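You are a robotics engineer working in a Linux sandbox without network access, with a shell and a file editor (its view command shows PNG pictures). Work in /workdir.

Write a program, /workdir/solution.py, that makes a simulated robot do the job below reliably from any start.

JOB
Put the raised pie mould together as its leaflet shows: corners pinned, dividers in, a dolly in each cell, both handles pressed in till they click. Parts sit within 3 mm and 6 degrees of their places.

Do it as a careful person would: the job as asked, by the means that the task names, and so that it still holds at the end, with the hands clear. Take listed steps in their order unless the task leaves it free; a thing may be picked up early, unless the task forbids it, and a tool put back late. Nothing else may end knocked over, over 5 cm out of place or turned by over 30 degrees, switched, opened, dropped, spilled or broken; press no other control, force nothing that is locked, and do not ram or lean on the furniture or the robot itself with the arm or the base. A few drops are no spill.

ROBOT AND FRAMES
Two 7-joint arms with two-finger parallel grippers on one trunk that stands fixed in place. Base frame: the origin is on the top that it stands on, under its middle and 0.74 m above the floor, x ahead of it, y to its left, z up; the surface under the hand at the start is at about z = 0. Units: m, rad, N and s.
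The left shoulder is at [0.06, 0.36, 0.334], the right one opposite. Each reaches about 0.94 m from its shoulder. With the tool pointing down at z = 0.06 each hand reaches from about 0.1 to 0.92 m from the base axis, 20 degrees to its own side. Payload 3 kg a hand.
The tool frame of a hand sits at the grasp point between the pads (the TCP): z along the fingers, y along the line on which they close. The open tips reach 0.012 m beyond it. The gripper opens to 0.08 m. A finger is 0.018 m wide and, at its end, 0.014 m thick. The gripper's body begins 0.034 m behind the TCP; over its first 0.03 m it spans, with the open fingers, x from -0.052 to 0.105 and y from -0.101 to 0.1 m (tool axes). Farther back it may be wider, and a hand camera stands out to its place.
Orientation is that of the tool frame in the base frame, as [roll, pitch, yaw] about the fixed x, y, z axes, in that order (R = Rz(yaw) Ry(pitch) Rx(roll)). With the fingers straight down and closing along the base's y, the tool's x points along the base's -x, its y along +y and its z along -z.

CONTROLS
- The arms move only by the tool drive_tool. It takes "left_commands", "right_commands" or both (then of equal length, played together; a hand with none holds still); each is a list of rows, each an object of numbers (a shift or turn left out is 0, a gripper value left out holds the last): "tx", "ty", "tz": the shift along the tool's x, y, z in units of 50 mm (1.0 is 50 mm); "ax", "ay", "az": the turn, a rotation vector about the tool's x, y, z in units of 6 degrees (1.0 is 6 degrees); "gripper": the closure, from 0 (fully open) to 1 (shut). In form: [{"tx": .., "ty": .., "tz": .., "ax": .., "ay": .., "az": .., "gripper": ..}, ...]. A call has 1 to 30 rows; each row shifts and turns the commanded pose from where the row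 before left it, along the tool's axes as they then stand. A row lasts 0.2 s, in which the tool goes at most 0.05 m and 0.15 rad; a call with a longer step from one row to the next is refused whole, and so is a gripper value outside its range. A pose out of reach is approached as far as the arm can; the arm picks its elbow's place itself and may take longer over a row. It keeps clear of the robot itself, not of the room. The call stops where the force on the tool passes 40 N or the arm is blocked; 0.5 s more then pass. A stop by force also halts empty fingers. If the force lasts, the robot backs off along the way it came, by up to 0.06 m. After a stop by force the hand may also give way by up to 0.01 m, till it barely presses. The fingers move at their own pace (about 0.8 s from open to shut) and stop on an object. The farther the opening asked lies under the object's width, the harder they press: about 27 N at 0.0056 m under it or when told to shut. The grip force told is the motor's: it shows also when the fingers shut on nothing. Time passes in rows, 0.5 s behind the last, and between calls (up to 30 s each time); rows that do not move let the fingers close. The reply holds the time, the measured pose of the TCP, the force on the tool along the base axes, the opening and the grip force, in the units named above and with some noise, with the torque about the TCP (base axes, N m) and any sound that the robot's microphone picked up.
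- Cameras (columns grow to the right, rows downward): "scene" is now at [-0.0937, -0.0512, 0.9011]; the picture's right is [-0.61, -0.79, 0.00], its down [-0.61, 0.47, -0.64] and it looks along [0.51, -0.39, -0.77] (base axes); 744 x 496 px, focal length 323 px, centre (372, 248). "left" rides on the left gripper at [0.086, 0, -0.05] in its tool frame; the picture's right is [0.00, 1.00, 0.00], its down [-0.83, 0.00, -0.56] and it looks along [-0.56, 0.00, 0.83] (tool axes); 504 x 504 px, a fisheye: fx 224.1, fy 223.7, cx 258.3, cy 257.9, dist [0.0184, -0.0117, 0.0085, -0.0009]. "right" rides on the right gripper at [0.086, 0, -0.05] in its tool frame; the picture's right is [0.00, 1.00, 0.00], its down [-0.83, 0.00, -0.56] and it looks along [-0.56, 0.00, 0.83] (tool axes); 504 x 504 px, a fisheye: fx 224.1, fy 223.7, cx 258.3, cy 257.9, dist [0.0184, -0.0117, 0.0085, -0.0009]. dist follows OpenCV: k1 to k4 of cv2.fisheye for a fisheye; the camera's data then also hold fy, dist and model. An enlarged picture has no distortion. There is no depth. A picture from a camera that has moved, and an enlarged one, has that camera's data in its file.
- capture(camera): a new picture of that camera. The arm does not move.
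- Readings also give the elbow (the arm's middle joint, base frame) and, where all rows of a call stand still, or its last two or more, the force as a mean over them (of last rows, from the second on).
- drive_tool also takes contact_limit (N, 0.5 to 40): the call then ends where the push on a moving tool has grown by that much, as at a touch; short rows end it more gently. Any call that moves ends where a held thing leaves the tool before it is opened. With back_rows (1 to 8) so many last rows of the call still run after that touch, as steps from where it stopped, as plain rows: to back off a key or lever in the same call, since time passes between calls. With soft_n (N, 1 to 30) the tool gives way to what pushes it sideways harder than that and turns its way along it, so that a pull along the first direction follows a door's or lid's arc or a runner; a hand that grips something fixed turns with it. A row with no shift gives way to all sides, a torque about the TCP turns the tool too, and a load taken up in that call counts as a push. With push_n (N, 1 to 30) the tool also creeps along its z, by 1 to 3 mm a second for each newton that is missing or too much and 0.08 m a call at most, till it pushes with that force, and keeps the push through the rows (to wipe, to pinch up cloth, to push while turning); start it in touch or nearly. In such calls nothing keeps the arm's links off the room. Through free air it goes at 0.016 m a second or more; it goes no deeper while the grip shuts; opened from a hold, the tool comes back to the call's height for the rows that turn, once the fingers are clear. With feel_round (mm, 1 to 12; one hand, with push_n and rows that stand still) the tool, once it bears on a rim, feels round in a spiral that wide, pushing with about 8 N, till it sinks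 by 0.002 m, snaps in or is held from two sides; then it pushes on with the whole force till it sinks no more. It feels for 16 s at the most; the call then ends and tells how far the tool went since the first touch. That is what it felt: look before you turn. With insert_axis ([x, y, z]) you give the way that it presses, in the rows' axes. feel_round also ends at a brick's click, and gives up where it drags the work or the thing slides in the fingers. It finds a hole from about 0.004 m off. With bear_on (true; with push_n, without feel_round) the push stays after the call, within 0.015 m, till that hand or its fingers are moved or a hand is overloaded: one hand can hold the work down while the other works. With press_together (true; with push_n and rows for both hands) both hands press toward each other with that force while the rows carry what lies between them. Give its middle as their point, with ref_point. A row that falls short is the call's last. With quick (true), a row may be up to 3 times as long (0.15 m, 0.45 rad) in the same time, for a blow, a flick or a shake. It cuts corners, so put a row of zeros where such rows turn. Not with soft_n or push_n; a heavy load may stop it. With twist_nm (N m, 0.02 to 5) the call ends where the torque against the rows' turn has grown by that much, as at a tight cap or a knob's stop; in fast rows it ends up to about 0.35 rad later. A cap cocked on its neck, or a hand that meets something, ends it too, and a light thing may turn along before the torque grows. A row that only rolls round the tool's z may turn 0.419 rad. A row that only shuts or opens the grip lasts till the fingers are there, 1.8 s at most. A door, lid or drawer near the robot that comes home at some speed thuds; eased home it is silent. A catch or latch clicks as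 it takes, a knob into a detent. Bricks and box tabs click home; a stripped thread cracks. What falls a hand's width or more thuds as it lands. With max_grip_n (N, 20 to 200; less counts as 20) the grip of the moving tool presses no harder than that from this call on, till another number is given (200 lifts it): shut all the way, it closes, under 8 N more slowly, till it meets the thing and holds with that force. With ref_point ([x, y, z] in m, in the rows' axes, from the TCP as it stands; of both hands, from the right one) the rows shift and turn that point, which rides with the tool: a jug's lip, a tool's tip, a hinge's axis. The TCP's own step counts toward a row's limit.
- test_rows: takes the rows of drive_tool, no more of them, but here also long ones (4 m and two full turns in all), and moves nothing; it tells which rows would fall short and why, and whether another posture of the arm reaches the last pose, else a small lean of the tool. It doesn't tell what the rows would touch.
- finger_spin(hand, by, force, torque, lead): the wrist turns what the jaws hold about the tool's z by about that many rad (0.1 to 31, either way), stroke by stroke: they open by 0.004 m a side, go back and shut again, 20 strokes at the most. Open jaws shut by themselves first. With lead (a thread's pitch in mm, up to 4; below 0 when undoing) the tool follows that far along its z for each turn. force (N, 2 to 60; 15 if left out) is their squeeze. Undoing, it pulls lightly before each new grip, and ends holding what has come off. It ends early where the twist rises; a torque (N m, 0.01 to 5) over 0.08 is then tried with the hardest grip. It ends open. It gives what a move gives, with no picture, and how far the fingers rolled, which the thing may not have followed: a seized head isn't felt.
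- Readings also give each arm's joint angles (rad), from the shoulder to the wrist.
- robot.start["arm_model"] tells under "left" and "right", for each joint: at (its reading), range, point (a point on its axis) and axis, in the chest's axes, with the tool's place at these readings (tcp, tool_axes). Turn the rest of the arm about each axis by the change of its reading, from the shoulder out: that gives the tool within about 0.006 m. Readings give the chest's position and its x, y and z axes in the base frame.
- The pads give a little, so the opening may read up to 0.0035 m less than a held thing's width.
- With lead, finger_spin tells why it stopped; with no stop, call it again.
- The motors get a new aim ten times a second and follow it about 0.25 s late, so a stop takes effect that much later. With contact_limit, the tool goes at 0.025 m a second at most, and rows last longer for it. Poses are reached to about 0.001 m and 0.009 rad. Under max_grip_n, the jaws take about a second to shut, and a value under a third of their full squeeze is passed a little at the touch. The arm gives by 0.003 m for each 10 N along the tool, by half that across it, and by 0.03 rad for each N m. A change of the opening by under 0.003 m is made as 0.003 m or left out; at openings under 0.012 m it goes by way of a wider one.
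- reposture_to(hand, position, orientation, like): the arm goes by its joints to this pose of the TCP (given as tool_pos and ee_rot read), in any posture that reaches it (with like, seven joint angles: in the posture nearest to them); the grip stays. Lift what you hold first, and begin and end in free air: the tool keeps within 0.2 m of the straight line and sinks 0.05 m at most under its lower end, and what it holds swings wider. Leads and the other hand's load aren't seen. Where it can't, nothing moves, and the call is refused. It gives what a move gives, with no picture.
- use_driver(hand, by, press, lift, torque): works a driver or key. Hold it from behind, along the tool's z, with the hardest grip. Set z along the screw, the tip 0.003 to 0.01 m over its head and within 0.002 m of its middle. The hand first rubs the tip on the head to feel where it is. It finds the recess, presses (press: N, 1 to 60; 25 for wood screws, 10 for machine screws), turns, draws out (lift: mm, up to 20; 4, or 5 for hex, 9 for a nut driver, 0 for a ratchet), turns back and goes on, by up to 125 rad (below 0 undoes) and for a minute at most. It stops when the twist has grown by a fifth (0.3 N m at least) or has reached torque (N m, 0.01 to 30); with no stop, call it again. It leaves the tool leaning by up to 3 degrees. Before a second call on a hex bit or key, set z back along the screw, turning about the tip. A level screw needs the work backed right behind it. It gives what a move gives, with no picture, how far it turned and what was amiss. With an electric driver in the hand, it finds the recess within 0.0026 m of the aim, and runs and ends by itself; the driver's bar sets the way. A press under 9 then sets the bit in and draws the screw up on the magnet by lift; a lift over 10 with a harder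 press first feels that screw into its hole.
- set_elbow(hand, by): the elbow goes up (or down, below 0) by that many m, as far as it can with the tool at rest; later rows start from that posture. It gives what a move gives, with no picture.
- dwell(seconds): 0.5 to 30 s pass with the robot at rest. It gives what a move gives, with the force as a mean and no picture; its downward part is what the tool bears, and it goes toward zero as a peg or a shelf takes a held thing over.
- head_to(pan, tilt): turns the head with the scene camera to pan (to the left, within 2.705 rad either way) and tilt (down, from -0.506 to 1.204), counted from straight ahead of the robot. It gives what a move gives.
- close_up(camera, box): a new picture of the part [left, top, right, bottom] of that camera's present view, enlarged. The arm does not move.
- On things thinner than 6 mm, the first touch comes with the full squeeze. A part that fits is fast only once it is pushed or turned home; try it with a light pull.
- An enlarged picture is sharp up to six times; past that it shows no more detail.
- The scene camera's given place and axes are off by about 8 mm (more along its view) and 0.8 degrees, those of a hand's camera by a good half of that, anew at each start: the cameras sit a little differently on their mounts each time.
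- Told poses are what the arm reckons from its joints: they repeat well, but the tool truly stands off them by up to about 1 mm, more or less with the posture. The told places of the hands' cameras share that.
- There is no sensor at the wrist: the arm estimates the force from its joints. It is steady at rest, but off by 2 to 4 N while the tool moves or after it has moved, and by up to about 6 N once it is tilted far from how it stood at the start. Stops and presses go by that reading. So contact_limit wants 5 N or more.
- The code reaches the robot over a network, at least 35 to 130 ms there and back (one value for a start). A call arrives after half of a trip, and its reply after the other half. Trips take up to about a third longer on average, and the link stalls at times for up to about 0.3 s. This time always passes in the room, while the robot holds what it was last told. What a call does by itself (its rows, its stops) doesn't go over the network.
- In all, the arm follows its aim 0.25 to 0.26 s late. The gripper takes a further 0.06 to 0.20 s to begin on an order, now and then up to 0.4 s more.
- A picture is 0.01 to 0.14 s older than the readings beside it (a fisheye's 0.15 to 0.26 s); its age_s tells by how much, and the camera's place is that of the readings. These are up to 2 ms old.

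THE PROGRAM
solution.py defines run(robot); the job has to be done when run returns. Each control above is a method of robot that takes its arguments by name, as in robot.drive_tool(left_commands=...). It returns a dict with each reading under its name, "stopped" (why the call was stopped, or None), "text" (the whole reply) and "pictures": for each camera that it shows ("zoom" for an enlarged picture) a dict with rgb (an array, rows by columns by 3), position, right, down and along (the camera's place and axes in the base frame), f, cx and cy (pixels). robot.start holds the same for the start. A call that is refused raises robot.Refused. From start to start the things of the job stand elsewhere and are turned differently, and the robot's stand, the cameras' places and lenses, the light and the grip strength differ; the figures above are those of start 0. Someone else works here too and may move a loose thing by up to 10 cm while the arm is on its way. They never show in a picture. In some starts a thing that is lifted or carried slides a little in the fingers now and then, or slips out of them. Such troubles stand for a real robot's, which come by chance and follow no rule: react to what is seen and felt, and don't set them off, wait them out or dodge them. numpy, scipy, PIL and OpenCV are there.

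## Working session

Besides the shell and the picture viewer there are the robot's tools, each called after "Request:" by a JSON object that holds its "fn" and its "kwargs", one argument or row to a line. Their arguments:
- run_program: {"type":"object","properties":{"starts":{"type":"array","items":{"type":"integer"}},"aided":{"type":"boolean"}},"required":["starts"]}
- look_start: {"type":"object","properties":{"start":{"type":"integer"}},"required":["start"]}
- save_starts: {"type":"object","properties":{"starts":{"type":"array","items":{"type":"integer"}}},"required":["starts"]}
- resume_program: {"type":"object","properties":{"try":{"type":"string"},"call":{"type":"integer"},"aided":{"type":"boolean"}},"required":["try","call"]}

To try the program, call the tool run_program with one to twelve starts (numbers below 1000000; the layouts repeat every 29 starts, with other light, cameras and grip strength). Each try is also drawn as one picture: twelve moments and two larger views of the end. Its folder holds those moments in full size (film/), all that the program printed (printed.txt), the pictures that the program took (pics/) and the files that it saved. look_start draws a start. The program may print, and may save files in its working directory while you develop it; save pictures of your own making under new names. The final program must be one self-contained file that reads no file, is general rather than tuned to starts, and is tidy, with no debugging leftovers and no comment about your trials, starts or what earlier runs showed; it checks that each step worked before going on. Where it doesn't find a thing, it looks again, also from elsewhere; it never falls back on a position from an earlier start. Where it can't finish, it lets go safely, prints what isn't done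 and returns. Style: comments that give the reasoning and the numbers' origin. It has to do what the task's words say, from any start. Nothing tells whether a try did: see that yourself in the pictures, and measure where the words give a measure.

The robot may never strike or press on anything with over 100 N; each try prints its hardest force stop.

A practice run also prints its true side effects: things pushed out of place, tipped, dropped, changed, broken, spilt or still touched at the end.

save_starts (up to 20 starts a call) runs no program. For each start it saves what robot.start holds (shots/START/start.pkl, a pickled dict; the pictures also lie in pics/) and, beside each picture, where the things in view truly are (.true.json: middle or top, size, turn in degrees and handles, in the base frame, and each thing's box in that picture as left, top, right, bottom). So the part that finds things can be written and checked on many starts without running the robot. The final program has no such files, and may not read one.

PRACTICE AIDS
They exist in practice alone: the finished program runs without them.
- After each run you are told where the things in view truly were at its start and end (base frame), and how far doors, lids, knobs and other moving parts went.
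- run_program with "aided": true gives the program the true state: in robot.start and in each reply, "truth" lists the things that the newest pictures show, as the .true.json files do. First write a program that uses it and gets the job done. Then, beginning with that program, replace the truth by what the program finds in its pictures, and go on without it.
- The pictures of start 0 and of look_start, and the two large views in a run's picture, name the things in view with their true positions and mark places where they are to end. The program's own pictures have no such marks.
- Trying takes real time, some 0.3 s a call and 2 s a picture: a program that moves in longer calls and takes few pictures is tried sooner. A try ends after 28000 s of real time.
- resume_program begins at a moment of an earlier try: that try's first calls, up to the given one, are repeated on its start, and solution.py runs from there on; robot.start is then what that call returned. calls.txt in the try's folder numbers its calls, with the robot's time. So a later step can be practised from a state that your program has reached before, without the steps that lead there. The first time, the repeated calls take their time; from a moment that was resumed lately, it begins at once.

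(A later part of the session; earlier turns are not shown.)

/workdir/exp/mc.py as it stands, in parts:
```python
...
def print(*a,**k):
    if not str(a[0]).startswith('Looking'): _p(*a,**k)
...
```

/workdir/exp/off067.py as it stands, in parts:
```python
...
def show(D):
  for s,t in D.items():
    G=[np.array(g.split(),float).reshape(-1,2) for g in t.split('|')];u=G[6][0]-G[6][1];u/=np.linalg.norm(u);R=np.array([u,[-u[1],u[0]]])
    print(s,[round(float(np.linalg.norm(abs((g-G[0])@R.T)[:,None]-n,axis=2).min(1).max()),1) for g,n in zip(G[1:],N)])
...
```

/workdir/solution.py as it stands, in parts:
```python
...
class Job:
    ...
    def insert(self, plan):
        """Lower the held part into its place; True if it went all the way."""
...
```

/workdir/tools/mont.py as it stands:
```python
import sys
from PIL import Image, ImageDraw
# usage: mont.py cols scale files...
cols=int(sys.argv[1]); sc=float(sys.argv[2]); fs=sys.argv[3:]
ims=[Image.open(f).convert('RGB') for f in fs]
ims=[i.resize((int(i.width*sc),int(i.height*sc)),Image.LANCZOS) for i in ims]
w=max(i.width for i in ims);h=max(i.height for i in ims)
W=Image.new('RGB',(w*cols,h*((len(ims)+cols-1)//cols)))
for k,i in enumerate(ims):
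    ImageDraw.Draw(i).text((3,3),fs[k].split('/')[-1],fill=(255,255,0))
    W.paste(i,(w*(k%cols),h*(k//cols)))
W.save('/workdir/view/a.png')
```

Request:
{"fn": "run_program", "kwargs": {
  "starts": [254,255,256,257,258,259,260,261,262,263,264,265]
}}

```text
start 254: the program ran to its end; ended at 686 s after 421 calls; force stops 0; side effects: none; picture: runs/070_start254/film.png
truly, at the start (base frame, m): mould base middle [0.363, -0.169, 0.007], turned -75.0 degrees; long mould wall middle [0.397, 0.105, 0.044], turned -90.0 degrees; short mould wall middle [0.337, 0.161, 0.044], turned -90.0 degrees; copper divider middle [0.277, 0.16, 0.048], turned -90.0 degrees; long mould wall middle [0.457, 0.105, 0.044], turned -90.0 degrees; short mould wall middle [0.338, 0.049, 0.044], turned -90.0 degrees; copper divider middle [0.278, 0.048, 0.048], turned -90.0 degrees; corner pin middle [0.422, -0.459, 0.048], turned -99.0 degrees; corner pin middle [0.414, -0.502, 0.048], turned -99.0 degrees; corner pin middle [0.468, -0.466, 0.048], turned -99.0 degrees; corner pin middle [0.46, -0.509, 0.048], turned -99.0 degrees; pie dolly middle [0.205, -0.196, 0.045], turned -113.0 degrees; pie dolly middle [0.211, -0.287, 0.045], turned -121.0 degrees; pie dolly middle [0.184, -0.493, 0.045], turned 52.0 degrees; mould handle middle [0.381, -0.433, 0.043], turned -9.0 degrees; mould handle middle [0.367, -0.514, 0.043], turned -9.0 degrees
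truly, at the end (base frame, m): mould base middle [0.363, -0.169, 0.007], turned -75.0 degrees; long mould wall middle [0.332, -0.178, 0.04], turned 105.0 degrees; short mould wall middle [0.34, -0.082, 0.04], turned -164.0 degrees; copper divider middle [0.355, -0.142, 0.053], turned -165.0 degrees; long mould wall middle [0.395, -0.161, 0.04], turned -75.0 degrees; short mould wall middle [0.387, -0.256, 0.04], turned -165.0 degrees; copper divider middle [0.37, -0.198, 0.053], turned -165.0 degrees; corner pin middle [0.371, -0.073, 0.049], turned -30.0 degrees; corner pin middle [0.309, -0.091, 0.049], turned -96.0 degrees; corner pin middle [0.419, -0.248, 0.049], turned -75.0 degrees; corner pin middle [0.357, -0.265, 0.049], turned -143.0 degrees; pie dolly middle [0.349, -0.112, 0.059], turned -75.0 degrees; pie dolly middle [0.363, -0.17, 0.059], turned 105.0 degrees; pie dolly middle [0.38, -0.226, 0.059], turned 15.0 degrees; mould handle middle [0.332, -0.053, 0.025], turned 105.0 degrees; mould handle middle [0.395, -0.285, 0.025], turned -74.0 degrees
The mould is together: every part is in its place and both handles have clicked.

start 255: the program ran to its end; ended at 791 s after 457 calls; force stops 0; side effects: none; picture: runs/070_start255/film.png
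truly, at the start (base frame, m): mould base middle [0.354, -0.098, 0.007], turned 7.0 degrees; long mould wall middle [0.323, 0.09, 0.044], turned -88.0 degrees; short mould wall middle [0.26, 0.144, 0.044], turned -88.0 degrees; copper divider middle [0.2, 0.141, 0.048], turned -88.0 degrees; long mould wall middle [0.383, 0.093, 0.044], turned -88.0 degrees; short mould wall middle [0.265, 0.032, 0.044], turned -88.0 degrees; copper divider middle [0.205, 0.029, 0.048], turned -88.0 degrees; corner pin middle [0.344, -0.451, 0.048], turned -81.0 degrees; corner pin middle [0.349, -0.494, 0.048], turned -81.0 degrees; corner pin middle [0.39, -0.443, 0.048], turned -81.0 degrees; corner pin middle [0.395, -0.486, 0.048], turned -81.0 degrees; pie dolly middle [0.152, -0.212, 0.045], turned -2.0 degrees; pie dolly middle [0.296, -0.282, 0.045], turned -178.0 degrees; pie dolly middle [0.144, -0.509, 0.045], turned 146.0 degrees; mould handle middle [0.297, -0.438, 0.043], turned 9.0 degrees; mould handle middle [0.309, -0.519, 0.043], turned 9.0 degrees
truly, at the end (base frame, m): mould base middle [0.354, -0.099, 0.007], turned 7.0 degrees; long mould wall middle [0.358, -0.131, 0.04], turned -173.0 degrees; short mould wall middle [0.443, -0.088, 0.04], turned -83.0 degrees; copper divider middle [0.383, -0.096, 0.053], turned 97.0 degrees; long mould wall middle [0.35, -0.067, 0.04], turned 7.0 degrees; short mould wall middle [0.264, -0.109, 0.04], turned -84.0 degrees; copper divider middle [0.325, -0.103, 0.053], turned -83.0 degrees; corner pin middle [0.448, -0.12, 0.049], turned -40.0 degrees; corner pin middle [0.268, -0.141, 0.049], turned -105.0 degrees; corner pin middle [0.44, -0.056, 0.049], turned -41.0 degrees; corner pin middle [0.261, -0.078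, 0.049], turned -15.0 degrees; pie dolly middle [0.413, -0.092, 0.059], turned -83.0 degrees; pie dolly middle [0.354, -0.099, 0.059], turned -173.0 degrees; pie dolly middle [0.295, -0.106, 0.059], turned -173.0 degrees; mould handle middle [0.473, -0.085, 0.025], turned 7.0 degrees; mould handle middle [0.235, -0.113, 0.025], turned -173.0 degrees
The mould is together: every part is in its place and both handles have clicked.

start 256: the program ran to its end; ended at 814 s after 486 calls; force stops 0; side effects: none; picture: runs/070_start256/film.png
truly, at the start (base frame, m): mould base middle [0.238, -0.291, 0.007], turned -93.0 degrees; long mould wall middle [0.246, 0.046, 0.044], turned -106.0 degrees; short mould wall middle [0.204, 0.116, 0.044], turned -106.0 degrees; copper divider middle [0.146, 0.133, 0.048], turned -106.0 degrees; long mould wall middle [0.304, 0.03, 0.044], turned -106.0 degrees; short mould wall middle [0.173, 0.008, 0.044], turned -106.0 degrees; copper divider middle [0.115, 0.025, 0.048], turned -106.0 degrees; corner pin middle [0.383, -0.425, 0.048], turned -84.0 degrees; corner pin middle [0.386, -0.468, 0.048], turned -84.0 degrees; corner pin middle [0.429, -0.419, 0.048], turned -84.0 degrees; corner pin middle [0.433, -0.462, 0.048], turned -84.0 degrees; pie dolly middle [0.405, -0.216, 0.045], turned 173.0 degrees; pie dolly middle [0.064, -0.201, 0.045], turned -65.0 degrees; pie dolly middle [0.179, -0.474, 0.045], turned -174.0 degrees; mould handle middle [0.336, -0.41, 0.043], turned 6.0 degrees; mould handle middle [0.345, -0.492, 0.043], turned 6.0 degrees
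truly, at the end (base frame, m): mould base middle [0.296, -0.222, 0.007], turned -92.0 degrees; long mould wall middle [0.329, -0.223, 0.04], turned -92.0 degrees; short mould wall middle [0.3, -0.132, 0.04], turned -2.0 degrees; copper divider middle [0.298, -0.193, 0.053], turned -2.0 degrees; long mould wall middle [0.264, -0.22, 0.04], turned 88.0 degrees; short mould wall middle [0.294, -0.311, 0.04], turned 178.0 degrees; copper divider middle [0.295, -0.251, 0.053], turned 178.0 degrees; corner pin middle [0.268, -0.13, 0.049], turned -53.0 degrees; corner pin middle [0.262, -0.31, 0.049], turned -91.0 degrees; corner pin middle [0.332, -0.133, 0.049], turned -47.0 degrees; corner pin middle [0.326, -0.313, 0.049], turned -93.0 degrees; pie dolly middle [0.297, -0.221, 0.059], turned -92.0 degrees; pie dolly middle [0.298, -0.162, 0.059], turned -2.0 degrees; pie dolly middle [0.294, -0.281, 0.059], turned 178.0 degrees; mould handle middle [0.3, -0.102, 0.025], turned 88.0 degrees; mould handle middle [0.292, -0.342, 0.025], turned -92.0 degrees
The mould is together: every part is in its place and both handles have clicked.

start 257: the program ran to its end; ended at 946 s after 479 calls; force stops 1, the hardest at 40 N; side effects: none; picture: runs/070_start257/film.png
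truly, at the start (base frame, m): mould base middle [0.243, -0.569, 0.007], turned -176.0 degrees; long mould wall middle [0.323, -0.261, 0.044], turned -110.0 degrees; short mould wall middle [0.287, -0.188, 0.044], turned -110.0 degrees; copper divider middle [0.23, -0.167, 0.048], turned -110.0 degrees; long mould wall middle [0.379, -0.282, 0.044], turned -110.0 degrees; short mould wall middle [0.247, -0.293, 0.044], turned -110.0 degrees; copper divider middle [0.191, -0.272, 0.048], turned -110.0 degrees; corner pin middle [0.393, -0.764, 0.048], turned -83.0 degrees; corner pin middle [0.398, -0.807, 0.048], turned -83.0 degrees; corner pin middle [0.439, -0.757, 0.048], turned -83.0 degrees; corner pin middle [0.444, -0.8, 0.048], turned -83.0 degrees; pie dolly middle [0.277, -0.688, 0.045], turned -153.0 degrees; pie dolly middle [0.316, -0.465, 0.045], turned -157.0 degrees; pie dolly middle [0.437, -0.486, 0.045], turned 78.0 degrees; mould handle middle [0.346, -0.75, 0.043], turned 7.0 degrees; mould handle middle [0.357, -0.831, 0.043], turned 7.0 degrees
truly, at the end (base frame, m): mould base middle [0.243, -0.569, 0.007], turned -176.0 degrees; long mould wall middle [0.245, -0.602, 0.04], turned -176.0 degrees; short mould wall middle [0.333, -0.563, 0.04], turned 94.0 degrees; copper divider middle [0.272, -0.567, 0.053], turned 94.0 degrees; long mould wall middle [0.241, -0.538, 0.04], turned 4.0 degrees; short mould wall middle [0.153, -0.576, 0.04], turned 94.0 degrees; copper divider middle [0.214, -0.571, 0.053], turned 94.0 degrees; corner pin middle [0.331, -0.532, 0.049], turned -130.0 degrees; corner pin middle [0.151, -0.544, 0.049], turned -176.0 degrees; corner pin middle [0.336, -0.595, 0.049], turned -44.0 degrees; corner pin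 middle [0.156, -0.608, 0.049], turned 140.0 degrees; pie dolly middle [0.184, -0.574, 0.059], turned -86.0 degrees; pie dolly middle [0.303, -0.566, 0.059], turned -177.0 degrees; pie dolly middle [0.243, -0.57, 0.059], turned 94.0 degrees; mould handle middle [0.363, -0.561, 0.025], turned 4.0 degrees; mould handle middle [0.123, -0.578, 0.025], turned -176.0 degrees
Looking again, because the fingers shut to 0.0 mm on the dolly.
The mould is together: every part is in its place and both handles have clicked.

start 258: the program ran to its end; ended at 926 s after 545 calls; force stops 0; side effects: none; picture: runs/070_start258/film.png
truly, at the start (base frame, m): mould base middle [0.363, -0.192, 0.007], turned -79.0 degrees; long mould wall middle [0.355, 0.105, 0.044], turned -85.0 degrees; short mould wall middle [0.29, 0.156, 0.044], turned -85.0 degrees; copper divider middle [0.23, 0.15, 0.048], turned -85.0 degrees; long mould wall middle [0.415, 0.111, 0.044], turned -85.0 degrees; short mould wall middle [0.301, 0.044, 0.044], turned -85.0 degrees; copper divider middle [0.241, 0.039, 0.048], turned -85.0 degrees; corner pin middle [0.352, -0.429, 0.048], turned -108.0 degrees; corner pin middle [0.338, -0.47, 0.048], turned -108.0 degrees; corner pin middle [0.396, -0.443, 0.048], turned -108.0 degrees; corner pin middle [0.382, -0.484, 0.048], turned -108.0 degrees; pie dolly middle [0.163, -0.24, 0.045], turned -85.0 degrees; pie dolly middle [0.215, -0.103, 0.045], turned -59.0 degrees; pie dolly middle [0.164, -0.507, 0.045], turned 86.0 degrees; mould handle middle [0.316, -0.396, 0.043], turned -18.0 degrees; mould handle middle [0.29, -0.474, 0.043], turned -18.0 degrees
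truly, at the end (base frame, m): mould base middle [0.364, -0.194, 0.007], turned -79.0 degrees; long mould wall middle [0.332, -0.201, 0.04], turned 101.0 degrees; short mould wall middle [0.346, -0.106, 0.04], turned -169.0 degrees; copper divider middle [0.358, -0.166, 0.053], turned 11.0 degrees; long mould wall middle [0.395, -0.188, 0.04], turned -79.0 degrees; short mould wall middle [0.381, -0.283, 0.04], turned -169.0 degrees; copper divider middle [0.369, -0.223, 0.053], turned -169.0 degrees; corner pin middle [0.378, -0.1, 0.049], turned -37.0 degrees; corner pin middle [0.315, -0.113, 0.049], turned -100.0 degrees; corner pin middle [0.412, -0.277, 0.049], turned -125.0 degrees; corner pin middle [0.349, -0.289, 0.049], turned -124.0 degrees; pie dolly middle [0.363, -0.194, 0.059], turned -169.0 degrees; pie dolly middle [0.352, -0.137, 0.059], turned 11.0 degrees; pie dolly middle [0.374, -0.253, 0.059], turned 101.0 degrees; mould handle middle [0.341, -0.077, 0.025], turned 101.0 degrees; mould handle middle [0.386, -0.312, 0.025], turned 101.0 degrees
Looking again, because the divider has slipped out of the fingers.
The mould is together: every part is in its place and both handles have clicked.

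start 259: the program ran to its end; ended at 735 s after 459 calls; force stops 0; side effects: none; picture: runs/070_start259/film.png
truly, at the start (base frame, m): mould base middle [0.336, -0.47, 0.007], turned -172.0 degrees; long mould wall middle [0.366, -0.26, 0.044], turned -93.0 degrees; short mould wall middle [0.309, -0.201, 0.044], turned -93.0 degrees; copper divider middle [0.249, -0.197, 0.048], turned -93.0 degrees; long mould wall middle [0.426, -0.263, 0.044], turned -93.0 degrees; short mould wall middle [0.303, -0.312, 0.044], turned -93.0 degrees; copper divider middle [0.243, -0.309, 0.048], turned -93.0 degrees; corner pin middle [0.33, -0.691, 0.048], turned -95.0 degrees; corner pin middle [0.325, -0.733, 0.048], turned -95.0 degrees; corner pin middle [0.376, -0.694, 0.048], turned -95.0 degrees; corner pin middle [0.371, -0.737, 0.048], turned -95.0 degrees; pie dolly middle [0.36, -0.828, 0.045], turned 180.0 degrees; pie dolly middle [0.186, -0.665, 0.045], turned -50.0 degrees; pie dolly middle [0.095, -0.669, 0.045], turned 18.0 degrees; mould handle middle [0.287, -0.667, 0.043], turned -5.0 degrees; mould handle middle [0.28, -0.748, 0.043], turned -5.0 degrees
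truly, at the end (base frame, m): mould base middle [0.336, -0.47, 0.007], turned -172.0 degrees; long mould wall middle [0.341, -0.502, 0.04], turned -172.0 degrees; short mould wall middle [0.425, -0.457, 0.04], turned -82.0 degrees; copper divider middle [0.365, -0.466, 0.053], turned 98.0 degrees; long mould wall middle [0.331, -0.438, 0.04], turned 8.0 degrees; short mould wall middle [0.247, -0.483, 0.04], turned 98.0 degrees; copper divider middle [0.307, -0.474, 0.053], turned 98.0 degrees; corner pin middle [0.43, -0.489, 0.049], turned -37.0 degrees; corner pin middle [0.251, -0.515, 0.049], turned 32.0 degrees; corner pin middle [0.421, -0.425, 0.049], turned -36.0 degrees; corner pin middle [0.242, -0.452, 0.049], turned -148.0 degrees; pie dolly middle [0.279, -0.479, 0.059], turned 98.0 degrees; pie dolly middle [0.395, -0.462, 0.059], turned 8.0 degrees; pie dolly middle [0.336, -0.47, 0.059], turned 98.0 degrees; mould handle middle [0.455, -0.453, 0.025], turned 8.0 degrees; mould handle middle [0.217, -0.487, 0.025], turned 9.0 degrees
Looking again, because the short wall has slipped out of the fingers.
Looking again, because the arm does not get into the posture that was planned.
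The mould is together: every part is in its place and both handles have clicked.

start 260: the program ran to its end; ended at 773 s after 455 calls; force stops 0; side effects: none; picture: runs/070_start260/film.png
truly, at the start (base frame, m): mould base middle [0.411, -0.408, 0.007], turned -76.0 degrees; long mould wall middle [0.298, -0.136, 0.044], turned -90.0 degrees; short mould wall middle [0.237, -0.08, 0.044], turned -90.0 degrees; copper divider middle [0.177, -0.081, 0.048], turned -90.0 degrees; long mould wall middle [0.358, -0.136, 0.044], turned -90.0 degrees; short mould wall middle [0.238, -0.192, 0.044], turned -90.0 degrees; copper divider middle [0.178, -0.193, 0.048], turned -90.0 degrees; corner pin middle [0.421, -0.656, 0.048], turned -73.0 degrees; corner pin middle [0.432, -0.697, 0.048], turned -73.0 degrees; corner pin middle [0.465, -0.641, 0.048], turned -73.0 degrees; corner pin middle [0.477, -0.683, 0.048], turned -73.0 degrees; pie dolly middle [0.255, -0.687, 0.045], turned 104.0 degrees; pie dolly middle [0.119, -0.562, 0.045], turned 40.0 degrees; pie dolly middle [0.249, -0.363, 0.045], turned 105.0 degrees; mould handle middle [0.372, -0.65, 0.043], turned 17.0 degrees; mould handle middle [0.396, -0.728, 0.043], turned 17.0 degrees
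truly, at the end (base frame, m): mould base middle [0.411, -0.408, 0.007], turned -76.0 degrees; long mould wall middle [0.38, -0.416, 0.04], turned 104.0 degrees; short mould wall middle [0.433, -0.495, 0.04], turned -166.0 degrees; copper divider middle [0.419, -0.437, 0.053], turned -166.0 degrees; long mould wall middle [0.442, -0.4, 0.04], turned -76.0 degrees; short mould wall middle [0.389, -0.321, 0.04], turned -165.0 degrees; copper divider middle [0.404, -0.38, 0.053], turned -166.0 degrees; corner pin middle [0.402, -0.504, 0.049], turned -28.0 degrees; corner pin middle [0.358, -0.329, 0.049], turned -96.0 degrees; corner pin middle [0.465, -0.488, 0.049], turned -33.0 degrees; corner pin middle [0.42, -0.313, 0.049], turned -97.0 degrees; pie dolly middle [0.397, -0.351, 0.059], turned 104.0 degrees; pie dolly middle [0.411, -0.409, 0.059], turned -165.0 degrees; pie dolly middle [0.425, -0.466, 0.059], turned 14.0 degrees; mould handle middle [0.44, -0.525, 0.025], turned 104.0 degrees; mould handle middle [0.382, -0.292, 0.025], turned 104.0 degrees
Looking again, because the fingers shut to 0.0 mm on the dolly.
The mould is together: every part is in its place and both handles have clicked.

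start 261: the program ran to its end; ended at 877 s after 544 calls; force stops 0; side effects: none; picture: runs/070_start261/film.png
truly, at the start (base frame, m): mould base middle [0.377, -0.489, 0.007], turned -89.0 degrees; long mould wall middle [0.344, -0.222, 0.044], turned -85.0 degrees; short mould wall middle [0.279, -0.172, 0.044], turned -85.0 degrees; copper divider middle [0.22, -0.177, 0.048], turned -85.0 degrees; long mould wall middle [0.404, -0.216, 0.044], turned -85.0 degrees; short mould wall middle [0.29, -0.283, 0.044], turned -85.0 degrees; copper divider middle [0.23, -0.289, 0.048], turned -85.0 degrees; corner pin middle [0.414, -0.726, 0.048], turned -127.0 degrees; corner pin middle [0.388, -0.76, 0.048], turned -127.0 degrees; corner pin middle [0.452, -0.753, 0.048], turned -127.0 degrees; corner pin middle [0.425, -0.787, 0.048], turned -127.0 degrees; pie dolly middle [0.202, -0.64, 0.045], turned -52.0 degrees; pie dolly middle [0.152, -0.485, 0.045], turned -137.0 degrees; mould handle middle [0.39, -0.683, 0.043], turned -37.0 degrees; mould handle middle [0.341, -0.749, 0.043], turned -37.0 degrees; upper tree biscuit middle [0.475, -0.023, 0.046], turned -90.0 degrees
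truly, at the end (base frame, m): mould base middle [0.376, -0.489, 0.007], turned -89.0 degrees; long mould wall middle [0.344, -0.49, 0.04], turned 91.0 degrees; short mould wall middle [0.378, -0.579, 0.04], turned -179.0 degrees; copper divider middle [0.376, -0.519, 0.053], turned -179.0 degrees; long mould wall middle [0.408, -0.489, 0.04], turned -89.0 degrees; short mould wall middle [0.374, -0.399, 0.04], turned 1.0 degrees; copper divider middle [0.375, -0.461, 0.053], turned -179.0 degrees; corner pin middle [0.41, -0.579, 0.049], turned -133.0 degrees; corner pin middle [0.406, -0.399, 0.049], turned -110.0 degrees; corner pin middle [0.346, -0.58, 0.049], turned -89.0 degrees; corner pin middle [0.342, -0.4, 0.049], turned -157.0 degrees; pie dolly middle [0.376, -0.489, 0.059], turned -178.0 degrees; pie dolly middle [0.375, -0.431, 0.059], turned 1.0 degrees; pie dolly middle [0.376, -0.549, 0.059], turned -178.0 degrees; mould handle middle [0.379, -0.609, 0.025], turned -89.0 degrees; mould handle middle [0.373, -0.369, 0.025], turned -89.0 degrees
Looking again, because the divider is not under the fingers.
Looking again, because the divider is not under the fingers.
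Looking again, because the divider is not under the fingers.
Looking again, because the hand met something on its way down.
Looking again, because the fingers met something at the divider.
The mould is together: every part is in its place and both handles have clicked.

start 262: the program ran to its end; ended at 698 s after 425 calls; force stops 0; side effects: none; picture: runs/070_start262/film.png
truly, at the start (base frame, m): mould base middle [0.355, -0.305, 0.007], turned -56.0 degrees; long mould wall middle [0.308, -0.034, 0.044], turned -84.0 degrees; short mould wall middle [0.242, 0.015, 0.044], turned -84.0 degrees; copper divider middle [0.182, 0.009, 0.048], turned -84.0 degrees; long mould wall middle [0.367, -0.028, 0.044], turned -84.0 degrees; short mould wall middle [0.254, -0.096, 0.044], turned -84.0 degrees; copper divider middle [0.194, -0.103, 0.048], turned -84.0 degrees; corner pin middle [0.413, -0.517, 0.048], turned -97.0 degrees; corner pin middle [0.406, -0.56, 0.048], turned -97.0 degrees; corner pin middle [0.459, -0.522, 0.048], turned -97.0 degrees; corner pin middle [0.452, -0.565, 0.048], turned -97.0 degrees; pie dolly middle [0.162, -0.477, 0.045], turned -51.0 degrees; pie dolly middle [0.183, -0.216, 0.045], turned -91.0 degrees; pie dolly middle [0.28, -0.498, 0.045], turned -155.0 degrees; mould handle middle [0.37, -0.492, 0.043], turned -7.0 degrees; mould handle middle [0.36, -0.573, 0.043], turned -7.0 degrees
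truly, at the end (base frame, m): mould base middle [0.355, -0.305, 0.007], turned -56.0 degrees; long mould wall middle [0.328, -0.323, 0.04], turned 124.0 degrees; short mould wall middle [0.405, -0.379, 0.04], turned -146.0 degrees; copper divider middle [0.371, -0.33, 0.053], turned -146.0 degrees; long mould wall middle [0.381, -0.287, 0.04], turned -56.0 degrees; short mould wall middle [0.304, -0.23, 0.04], turned -146.0 degrees; copper divider middle [0.338, -0.281, 0.053], turned -146.0 degrees; corner pin middle [0.432, -0.362, 0.049], turned -98.0 degrees; corner pin middle [0.331, -0.213, 0.049], turned -56.0 degrees; corner pin middle [0.379, -0.397, 0.049], turned -57.0 degrees; corner pin middle [0.278, -0.248, 0.049], turned -78.0 degrees; pie dolly middle [0.354, -0.305, 0.059], turned -56.0 degrees; pie dolly middle [0.388, -0.353, 0.059], turned 124.0 degrees; pie dolly middle [0.322, -0.256, 0.059], turned -56.0 degrees; mould handle middle [0.422, -0.404, 0.025], turned -56.0 degrees; mould handle middle [0.288, -0.205, 0.025], turned 124.0 degrees
The mould is together: every part is in its place and both handles have clicked.

start 263: the program ran to its end; ended at 867 s after 529 calls; force stops 0; side effects: none; picture: runs/070_start263/film.png
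truly, at the start (base frame, m): mould base middle [0.153, -0.625, 0.007], turned -166.0 degrees; long mould wall middle [0.383, -0.135, 0.044], turned -85.0 degrees; short mould wall middle [0.319, -0.084, 0.044], turned -85.0 degrees; copper divider middle [0.259, -0.089, 0.048], turned -85.0 degrees; long mould wall middle [0.443, -0.13, 0.044], turned -85.0 degrees; short mould wall middle [0.328, -0.196, 0.044], turned -85.0 degrees; copper divider middle [0.268, -0.201, 0.048], turned -85.0 degrees; corner pin middle [0.385, -0.641, 0.048], turned -97.0 degrees; corner pin middle [0.379, -0.683, 0.048], turned -97.0 degrees; corner pin middle [0.432, -0.645, 0.048], turned -97.0 degrees; corner pin middle [0.425, -0.689, 0.048], turned -97.0 degrees; pie dolly middle [0.549, -0.694, 0.045], turned -147.0 degrees; pie dolly middle [0.262, -0.419, 0.045], turned -122.0 degrees; pie dolly middle [0.352, -0.449, 0.045], turned 111.0 degrees; mould handle middle [0.343, -0.616, 0.043], turned -7.0 degrees; mould handle middle [0.333, -0.697, 0.043], turned -7.0 degrees
truly, at the end (base frame, m): mould base middle [0.153, -0.625, 0.007], turned -166.0 degrees; long mould wall middle [0.145, -0.593, 0.04], turned 14.0 degrees; short mould wall middle [0.24, -0.602, 0.04], turned 105.0 degrees; copper divider middle [0.18, -0.617, 0.053], turned 104.0 degrees; long mould wall middle [0.161, -0.656, 0.04], turned -165.0 degrees; short mould wall middle [0.066, -0.647, 0.04], turned 104.0 degrees; copper divider middle [0.125, -0.631, 0.053], turned 104.0 degrees; corner pin middle [0.248, -0.633, 0.049], turned -115.0 degrees; corner pin middle [0.232, -0.571, 0.049], turned -168.0 degrees; corner pin middle [0.073, -0.678, 0.049], turned -168.0 degrees; corner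 pin middle [0.058, -0.616, 0.049], turned 171.0 degrees; pie dolly middle [0.153, -0.625, 0.059], turned 104.0 degrees; pie dolly middle [0.21, -0.61, 0.059], turned -75.0 degrees; pie dolly middle [0.096, -0.639, 0.059], turned 14.0 degrees; mould handle middle [0.269, -0.595, 0.025], turned 14.0 degrees; mould handle middle [0.037, -0.655, 0.025], turned 15.0 degrees
Looking again, because the dolly is not under the fingers.
Looking again, because the base is not where it was.
The mould is together: every part is in its place and both handles have clicked.

start 264: the program ran to its end; ended at 713 s after 428 calls; force stops 0; side effects: none; picture: runs/070_start264/film.png
truly, at the start (base frame, m): mould base middle [0.329, -0.203, 0.007], turned -90.0 degrees; long mould wall middle [0.419, 0.056, 0.044], turned -95.0 degrees; short mould wall middle [0.364, 0.117, 0.044], turned -95.0 degrees; copper divider middle [0.304, 0.122, 0.048], turned -95.0 degrees; long mould wall middle [0.479, 0.051, 0.044], turned -95.0 degrees; short mould wall middle [0.355, 0.005, 0.044], turned -95.0 degrees; copper divider middle [0.295, 0.01, 0.048], turned -95.0 degrees; corner pin middle [0.399, -0.455, 0.048], turned -104.0 degrees; corner pin middle [0.387, -0.496, 0.048], turned -104.0 degrees; corner pin middle [0.444, -0.465, 0.048], turned -104.0 degrees; corner pin middle [0.432, -0.507, 0.048], turned -104.0 degrees; pie dolly middle [0.225, -0.194, 0.045], turned -104.0 degrees; pie dolly middle [0.459, -0.29, 0.045], turned 165.0 degrees; pie dolly middle [0.22, -0.497, 0.045], turned -42.0 degrees; mould handle middle [0.36, -0.425, 0.043], turned -14.0 degrees; mould handle middle [0.34, -0.504, 0.043], turned -14.0 degrees
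truly, at the end (base frame, m): mould base middle [0.329, -0.204, 0.007], turned -90.0 degrees; long mould wall middle [0.361, -0.204, 0.04], turned -91.0 degrees; short mould wall middle [0.329, -0.114, 0.04], turned 179.0 degrees; copper divider middle [0.328, -0.175, 0.053], turned 179.0 degrees; long mould wall middle [0.296, -0.204, 0.04], turned 90.0 degrees; short mould wall middle [0.328, -0.294, 0.04], turned 179.0 degrees; copper divider middle [0.328, -0.233, 0.053], turned 180.0 degrees; corner pin middle [0.362, -0.114, 0.049], turned -44.0 degrees; corner pin middle [0.36, -0.295, 0.049], turned 179.0 degrees; corner pin middle [0.298, -0.114, 0.049], turned -47.0 degrees; corner pin middle [0.296, -0.294, 0.049], turned -159.0 degrees; pie dolly middle [0.329, -0.144, 0.059], turned -91.0 degrees; pie dolly middle [0.329, -0.204, 0.059], turned 180.0 degrees; pie dolly middle [0.328, -0.263, 0.059], turned 180.0 degrees; mould handle middle [0.33, -0.084, 0.025], turned 89.0 degrees; mould handle middle [0.328, -0.324, 0.025], turned -90.0 degrees
The mould is together: every part is in its place and both handles have clicked.

start 265: the program ran to its end; ended at 759 s after 459 calls; force stops 1, the hardest at 57 N; side effects: none; picture: runs/070_start265/film.png
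truly, at the start (base frame, m): mould base middle [0.378, -0.201, 0.007], turned -92.0 degrees; long mould wall middle [0.261, 0.079, 0.044], turned -80.0 degrees; short mould wall middle [0.192, 0.124, 0.044], turned -80.0 degrees; copper divider middle [0.133, 0.113, 0.048], turned -80.0 degrees; long mould wall middle [0.32, 0.09, 0.044], turned -80.0 degrees; short mould wall middle [0.212, 0.014, 0.044], turned -80.0 degrees; copper divider middle [0.153, 0.003, 0.048], turned -80.0 degrees; corner pin middle [0.402, -0.405, 0.048], turned -92.0 degrees; corner pin middle [0.4, -0.449, 0.048], turned -92.0 degrees; corner pin middle [0.448, -0.406, 0.048], turned -92.0 degrees; corner pin middle [0.446, -0.449, 0.048], turned -92.0 degrees; pie dolly middle [0.105, -0.142, 0.045], turned -143.0 degrees; pie dolly middle [0.239, -0.141, 0.045], turned 30.0 degrees; pie dolly middle [0.407, -0.535, 0.045], turned 96.0 degrees; mould handle middle [0.358, -0.384, 0.043], turned -2.0 degrees; mould handle middle [0.355, -0.466, 0.043], turned -2.0 degrees
truly, at the end (base frame, m): mould base middle [0.378, -0.2, 0.007], turned -92.0 degrees; long mould wall middle [0.345, -0.198, 0.04], turned 88.0 degrees; short mould wall middle [0.381, -0.109, 0.04], turned 178.0 degrees; copper divider middle [0.379, -0.17, 0.053], turned 178.0 degrees; long mould wall middle [0.41, -0.2, 0.04], turned -92.0 degrees; short mould wall middle [0.375, -0.289, 0.04], turned -2.0 degrees; copper divider middle [0.376, -0.228, 0.053], turned 178.0 degrees; corner pin middle [0.413, -0.111, 0.049], turned -47.0 degrees; corner pin middle [0.407, -0.29, 0.049], turned -92.0 degrees; corner pin middle [0.349, -0.108, 0.049], turned -72.0 degrees; corner pin middle [0.343, -0.288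, 0.049], turned -92.0 degrees; pie dolly middle [0.377, -0.199, 0.059], turned -93.0 degrees; pie dolly middle [0.38, -0.139, 0.059], turned 88.0 degrees; pie dolly middle [0.376, -0.258, 0.059], turned -92.0 degrees; mould handle middle [0.382, -0.08, 0.025], turned 88.0 degrees; mould handle middle [0.373, -0.319, 0.025], turned -92.0 degrees
Looking again, because the hand met something on its way down.
The mould is together: every part is in its place and both handles have clicked.
```

```bash
cd /workdir && md5sum solution.py bak/solution_070.py runs/070_start265/solution.py && cat > exp/off070.py <<'EOF'
import sys; sys.path.insert(0,'/workdir/exp')
from off067 import show
# base | long | short | divider | pin | dolly | handle (mm, from the reply)
D={254:"363 169|332 178 395 161|340 82 387 256|355 142 370 198|371 73 309 91 419 248 357 265|349 112 363 170 380 226|332 53 395 285",
255:"354 99|358 131 350 67|443 88 264 109|383 96 325 103|448 120 268 141 440 56 261 78|413 92 354 99 295 106|473 85 235 113",
256:"296 222|329 223 264 220|300 132 294 311|298 193 295 251|268 130 262 310 332 133 326 313|297 221 298 162 294 281|300 102 292 342",
257:"243 569|245 602 241 538|333 563 153 576|272 567 214 571|331 532 151 544 336 595 156 608|184 574 303 566 243 570|363 561 123 578",
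258:"364 194|332 201 395 188|346 106 381 283|358 166 369 223|378 100 315 113 412 277 349 289|363 194 352 137 374 253|341 77 386 312",
259:"336 470|341 502 331 438|425 457 247 483|365 466 307 474|430 489 251 515 421 425 242 452|279 479 395 462 336 470|455 453 217 487",
260:"411 408|380 416 442 400|433 495 389 321|419 437 404 380|402 504 358 329 465 488 420 313|397 351 411 409 425 466|440 525 382 292",
261:"376 489|344 490 408 489|378 579 374 399|376 519 375 461|410 579 406 399 346 580 342 400|376 489 375 431 376 549|379 609 373 369",
262:"355 305|328 323 381 287|405 379 304 230|371 330 338 281|432 362 331 213 379 397 278 248|354 305 388 353 322 256|422 404 288 205",
263:"153 625|145 593 161 656|240 602 66 647|180 617 125 631|248 633 232 571 73 678 58 616|153 625 210 610 96 639|269 595 37 655",
264:"329 204|361 204 296 204|329 114 328 294|328 175 328 233|362 114 360 295 298 114 296 294|329 144 329 204 328 263|330 84 328 324",
265:"378 200|345 198 410 200|381 109 375 289|379 170 376 228|413 111 407 290 349 108 343 288|377 199 380 139 376 258|382 80 373 319"}
print('worst mm: long short divider pin dolly handle');show(D)
# base, walls, dividers, dollies, handles (degrees); the pins are round
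A={254:"-75 105 -164 -165 -75 -165 -165 -75 105 15 105 -74",255:"7 -173 -83 97 7 -84 -83 -83 -173 -173 7 -173",
256:"-92 -92 -2 -2 88 178 178 -92 -2 178 88 -92",257:"-176 -176 94 94 4 94 94 -86 -177 94 4 -176",
258:"-79 101 -169 11 -79 -169 -169 -169 11 101 101 101",259:"-172 -172 -82 98 8 98 98 98 8 98 8 9",
260:"-76 104 -166 -166 -76 -165 -166 104 -165 14 104 104",261:"-89 91 -179 -179 -89 1 -179 -178 1 -178 -89 -89",
262:"-56 124 -146 -146 -56 -146 -146 -56 124 -56 -56 124",263:"-166 14 105 104 -165 104 104 104 -75 14 14 15",
264:"-90 -91 179 179 90 179 180 -91 180 180 89 -90",265:"-92 88 178 178 -92 -2 178 -93 88 -92 88 -92"}
print('worst degrees',{s:max(abs((int(a)-int(t.split()[0])+45)%90-45) for a in t.split()) for s,t in A.items()})
EOF
python exp/off070.py; grep -nE "open\(|pickle|note\(|#dev|truth|/workdir" solution.py | head; python tools/mont.py 2 0.75 runs/070_start265/film.png runs/070_start261/film.png
```

```text
6aeb93f6c31f4c262a22d4d8d94c3fb8  solution.py
6aeb93f6c31f4c262a22d4d8d94c3fb8  bak/solution_070.py
6aeb93f6c31f4c262a22d4d8d94c3fb8  runs/070_start265/solution.py
worst mm: long short divider pin dolly handle
254 [1.2, 0.6, 1.2, 1.6, 1.5, 0.6]
255 [0.3, 0.8, 0.6, 0.9, 0.4, 0.2]
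256 [1.0, 1.4, 1.0, 1.4, 1.4, 0.1]
257 [1.1, 0.7, 0.1, 1.4, 1.6, 0.6]
258 [1.1, 1.1, 0.7, 1.5, 1.5, 1.0]
259 [0.6, 0.3, 0.3, 1.0, 1.6, 0.2]
260 [0.3, 0.4, 1.3, 1.3, 1.0, 0.6]
261 [0.8, 0.3, 1.2, 0.9, 1.8, 0.0]
262 [0.6, 0.8, 1.0, 0.6, 1.0, 0.5]
263 [1.0, 0.6, 1.3, 1.0, 0.8, 0.2]
264 [1.0, 0.7, 1.2, 0.8, 1.1, 0.0]
265 [1.3, 1.1, 1.3, 1.2, 2.1, 1.0]
worst degrees {254: 1, 255: 1, 256: 0, 257: 1, 258: 0, 259: 1, 260: 1, 261: 1, 262: 0, 263: 1, 264: 1, 265: 1}
```

View /workdir/view/a.png

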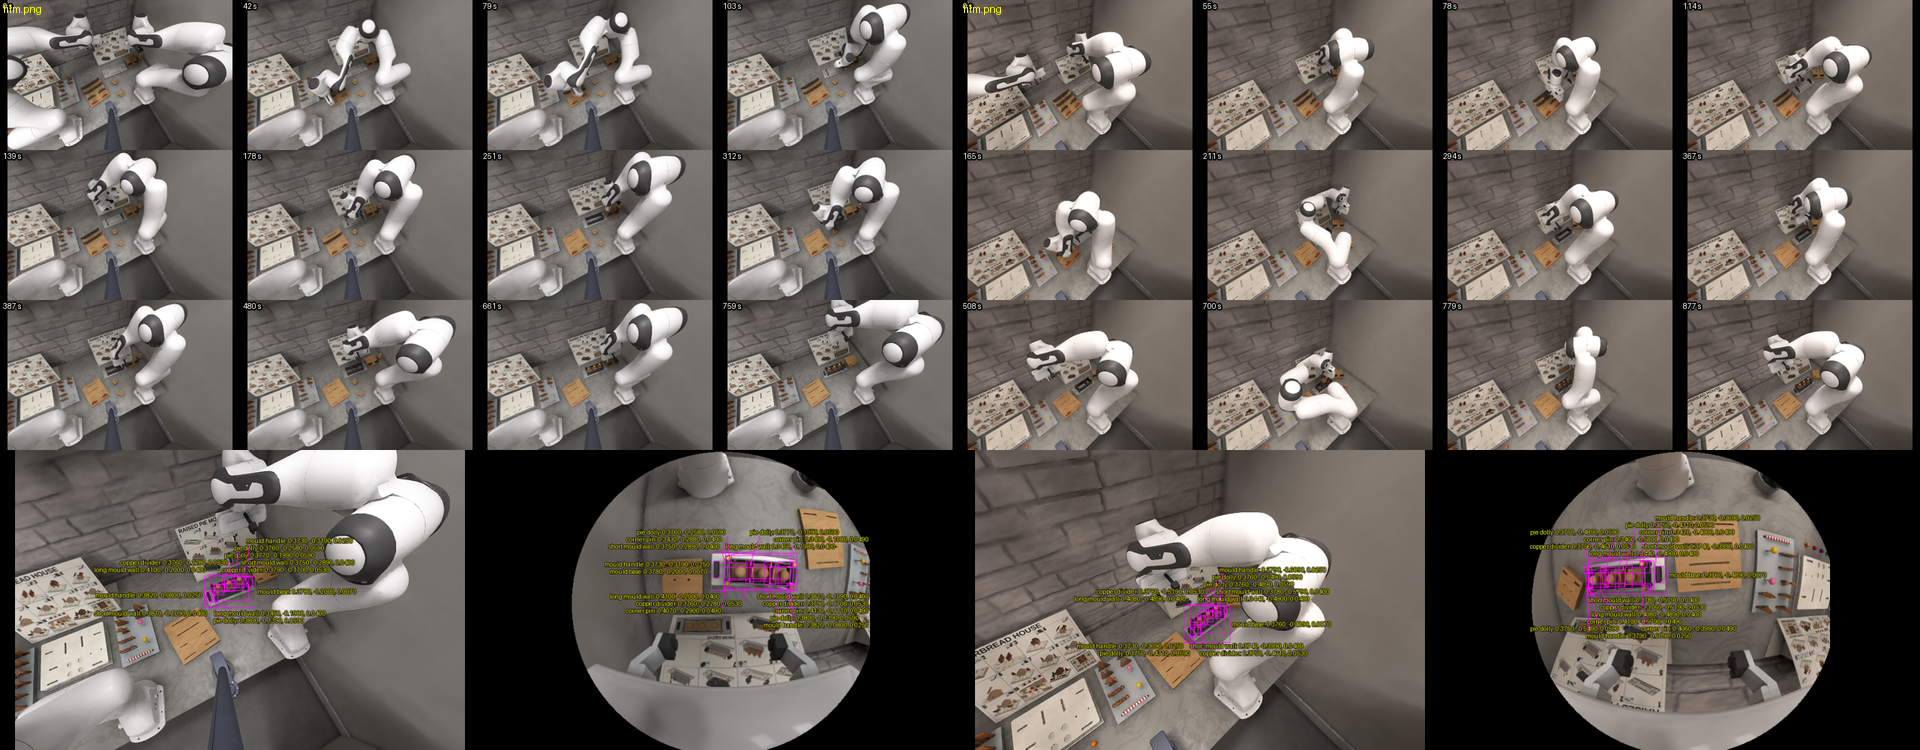

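```bash
cd /workdir && for d in runs/070_start*; do echo "$(basename $d): left-camera pictures after the start: $(ls $d/pics | grep '_left.png' | grep -vc '^000_')"; done; echo "for comparison, 067_start246: $(ls runs/067_start246/pics | grep '_left.png' | grep -vc '^000_')"; for d in runs/070_start258 runs/070_start259; do ls $d/pics | tail -1; tail -1 $d/calls.txt; done
```

```text
070_start254: left-camera pictures after the start: 0
070_start255: left-camera pictures after the start: 0
070_start256: left-camera pictures after the start: 0
070_start257: left-camera pictures after the start: 0
070_start258: left-camera pictures after the start: 2
070_start259: left-camera pictures after the start: 0
070_start260: left-camera pictures after the start: 0
070_start261: left-camera pictures after the start: 0
070_start262: left-camera pictures after the start: 0
070_start263: left-camera pictures after the start: 0
070_start264: left-camera pictures after the start: 0
070_start265: left-camera pictures after the start: 0
for comparison, 067_start246: 2
597_right.png
543 926.5 s capture
506_right.png
457 735.3 s capture
```

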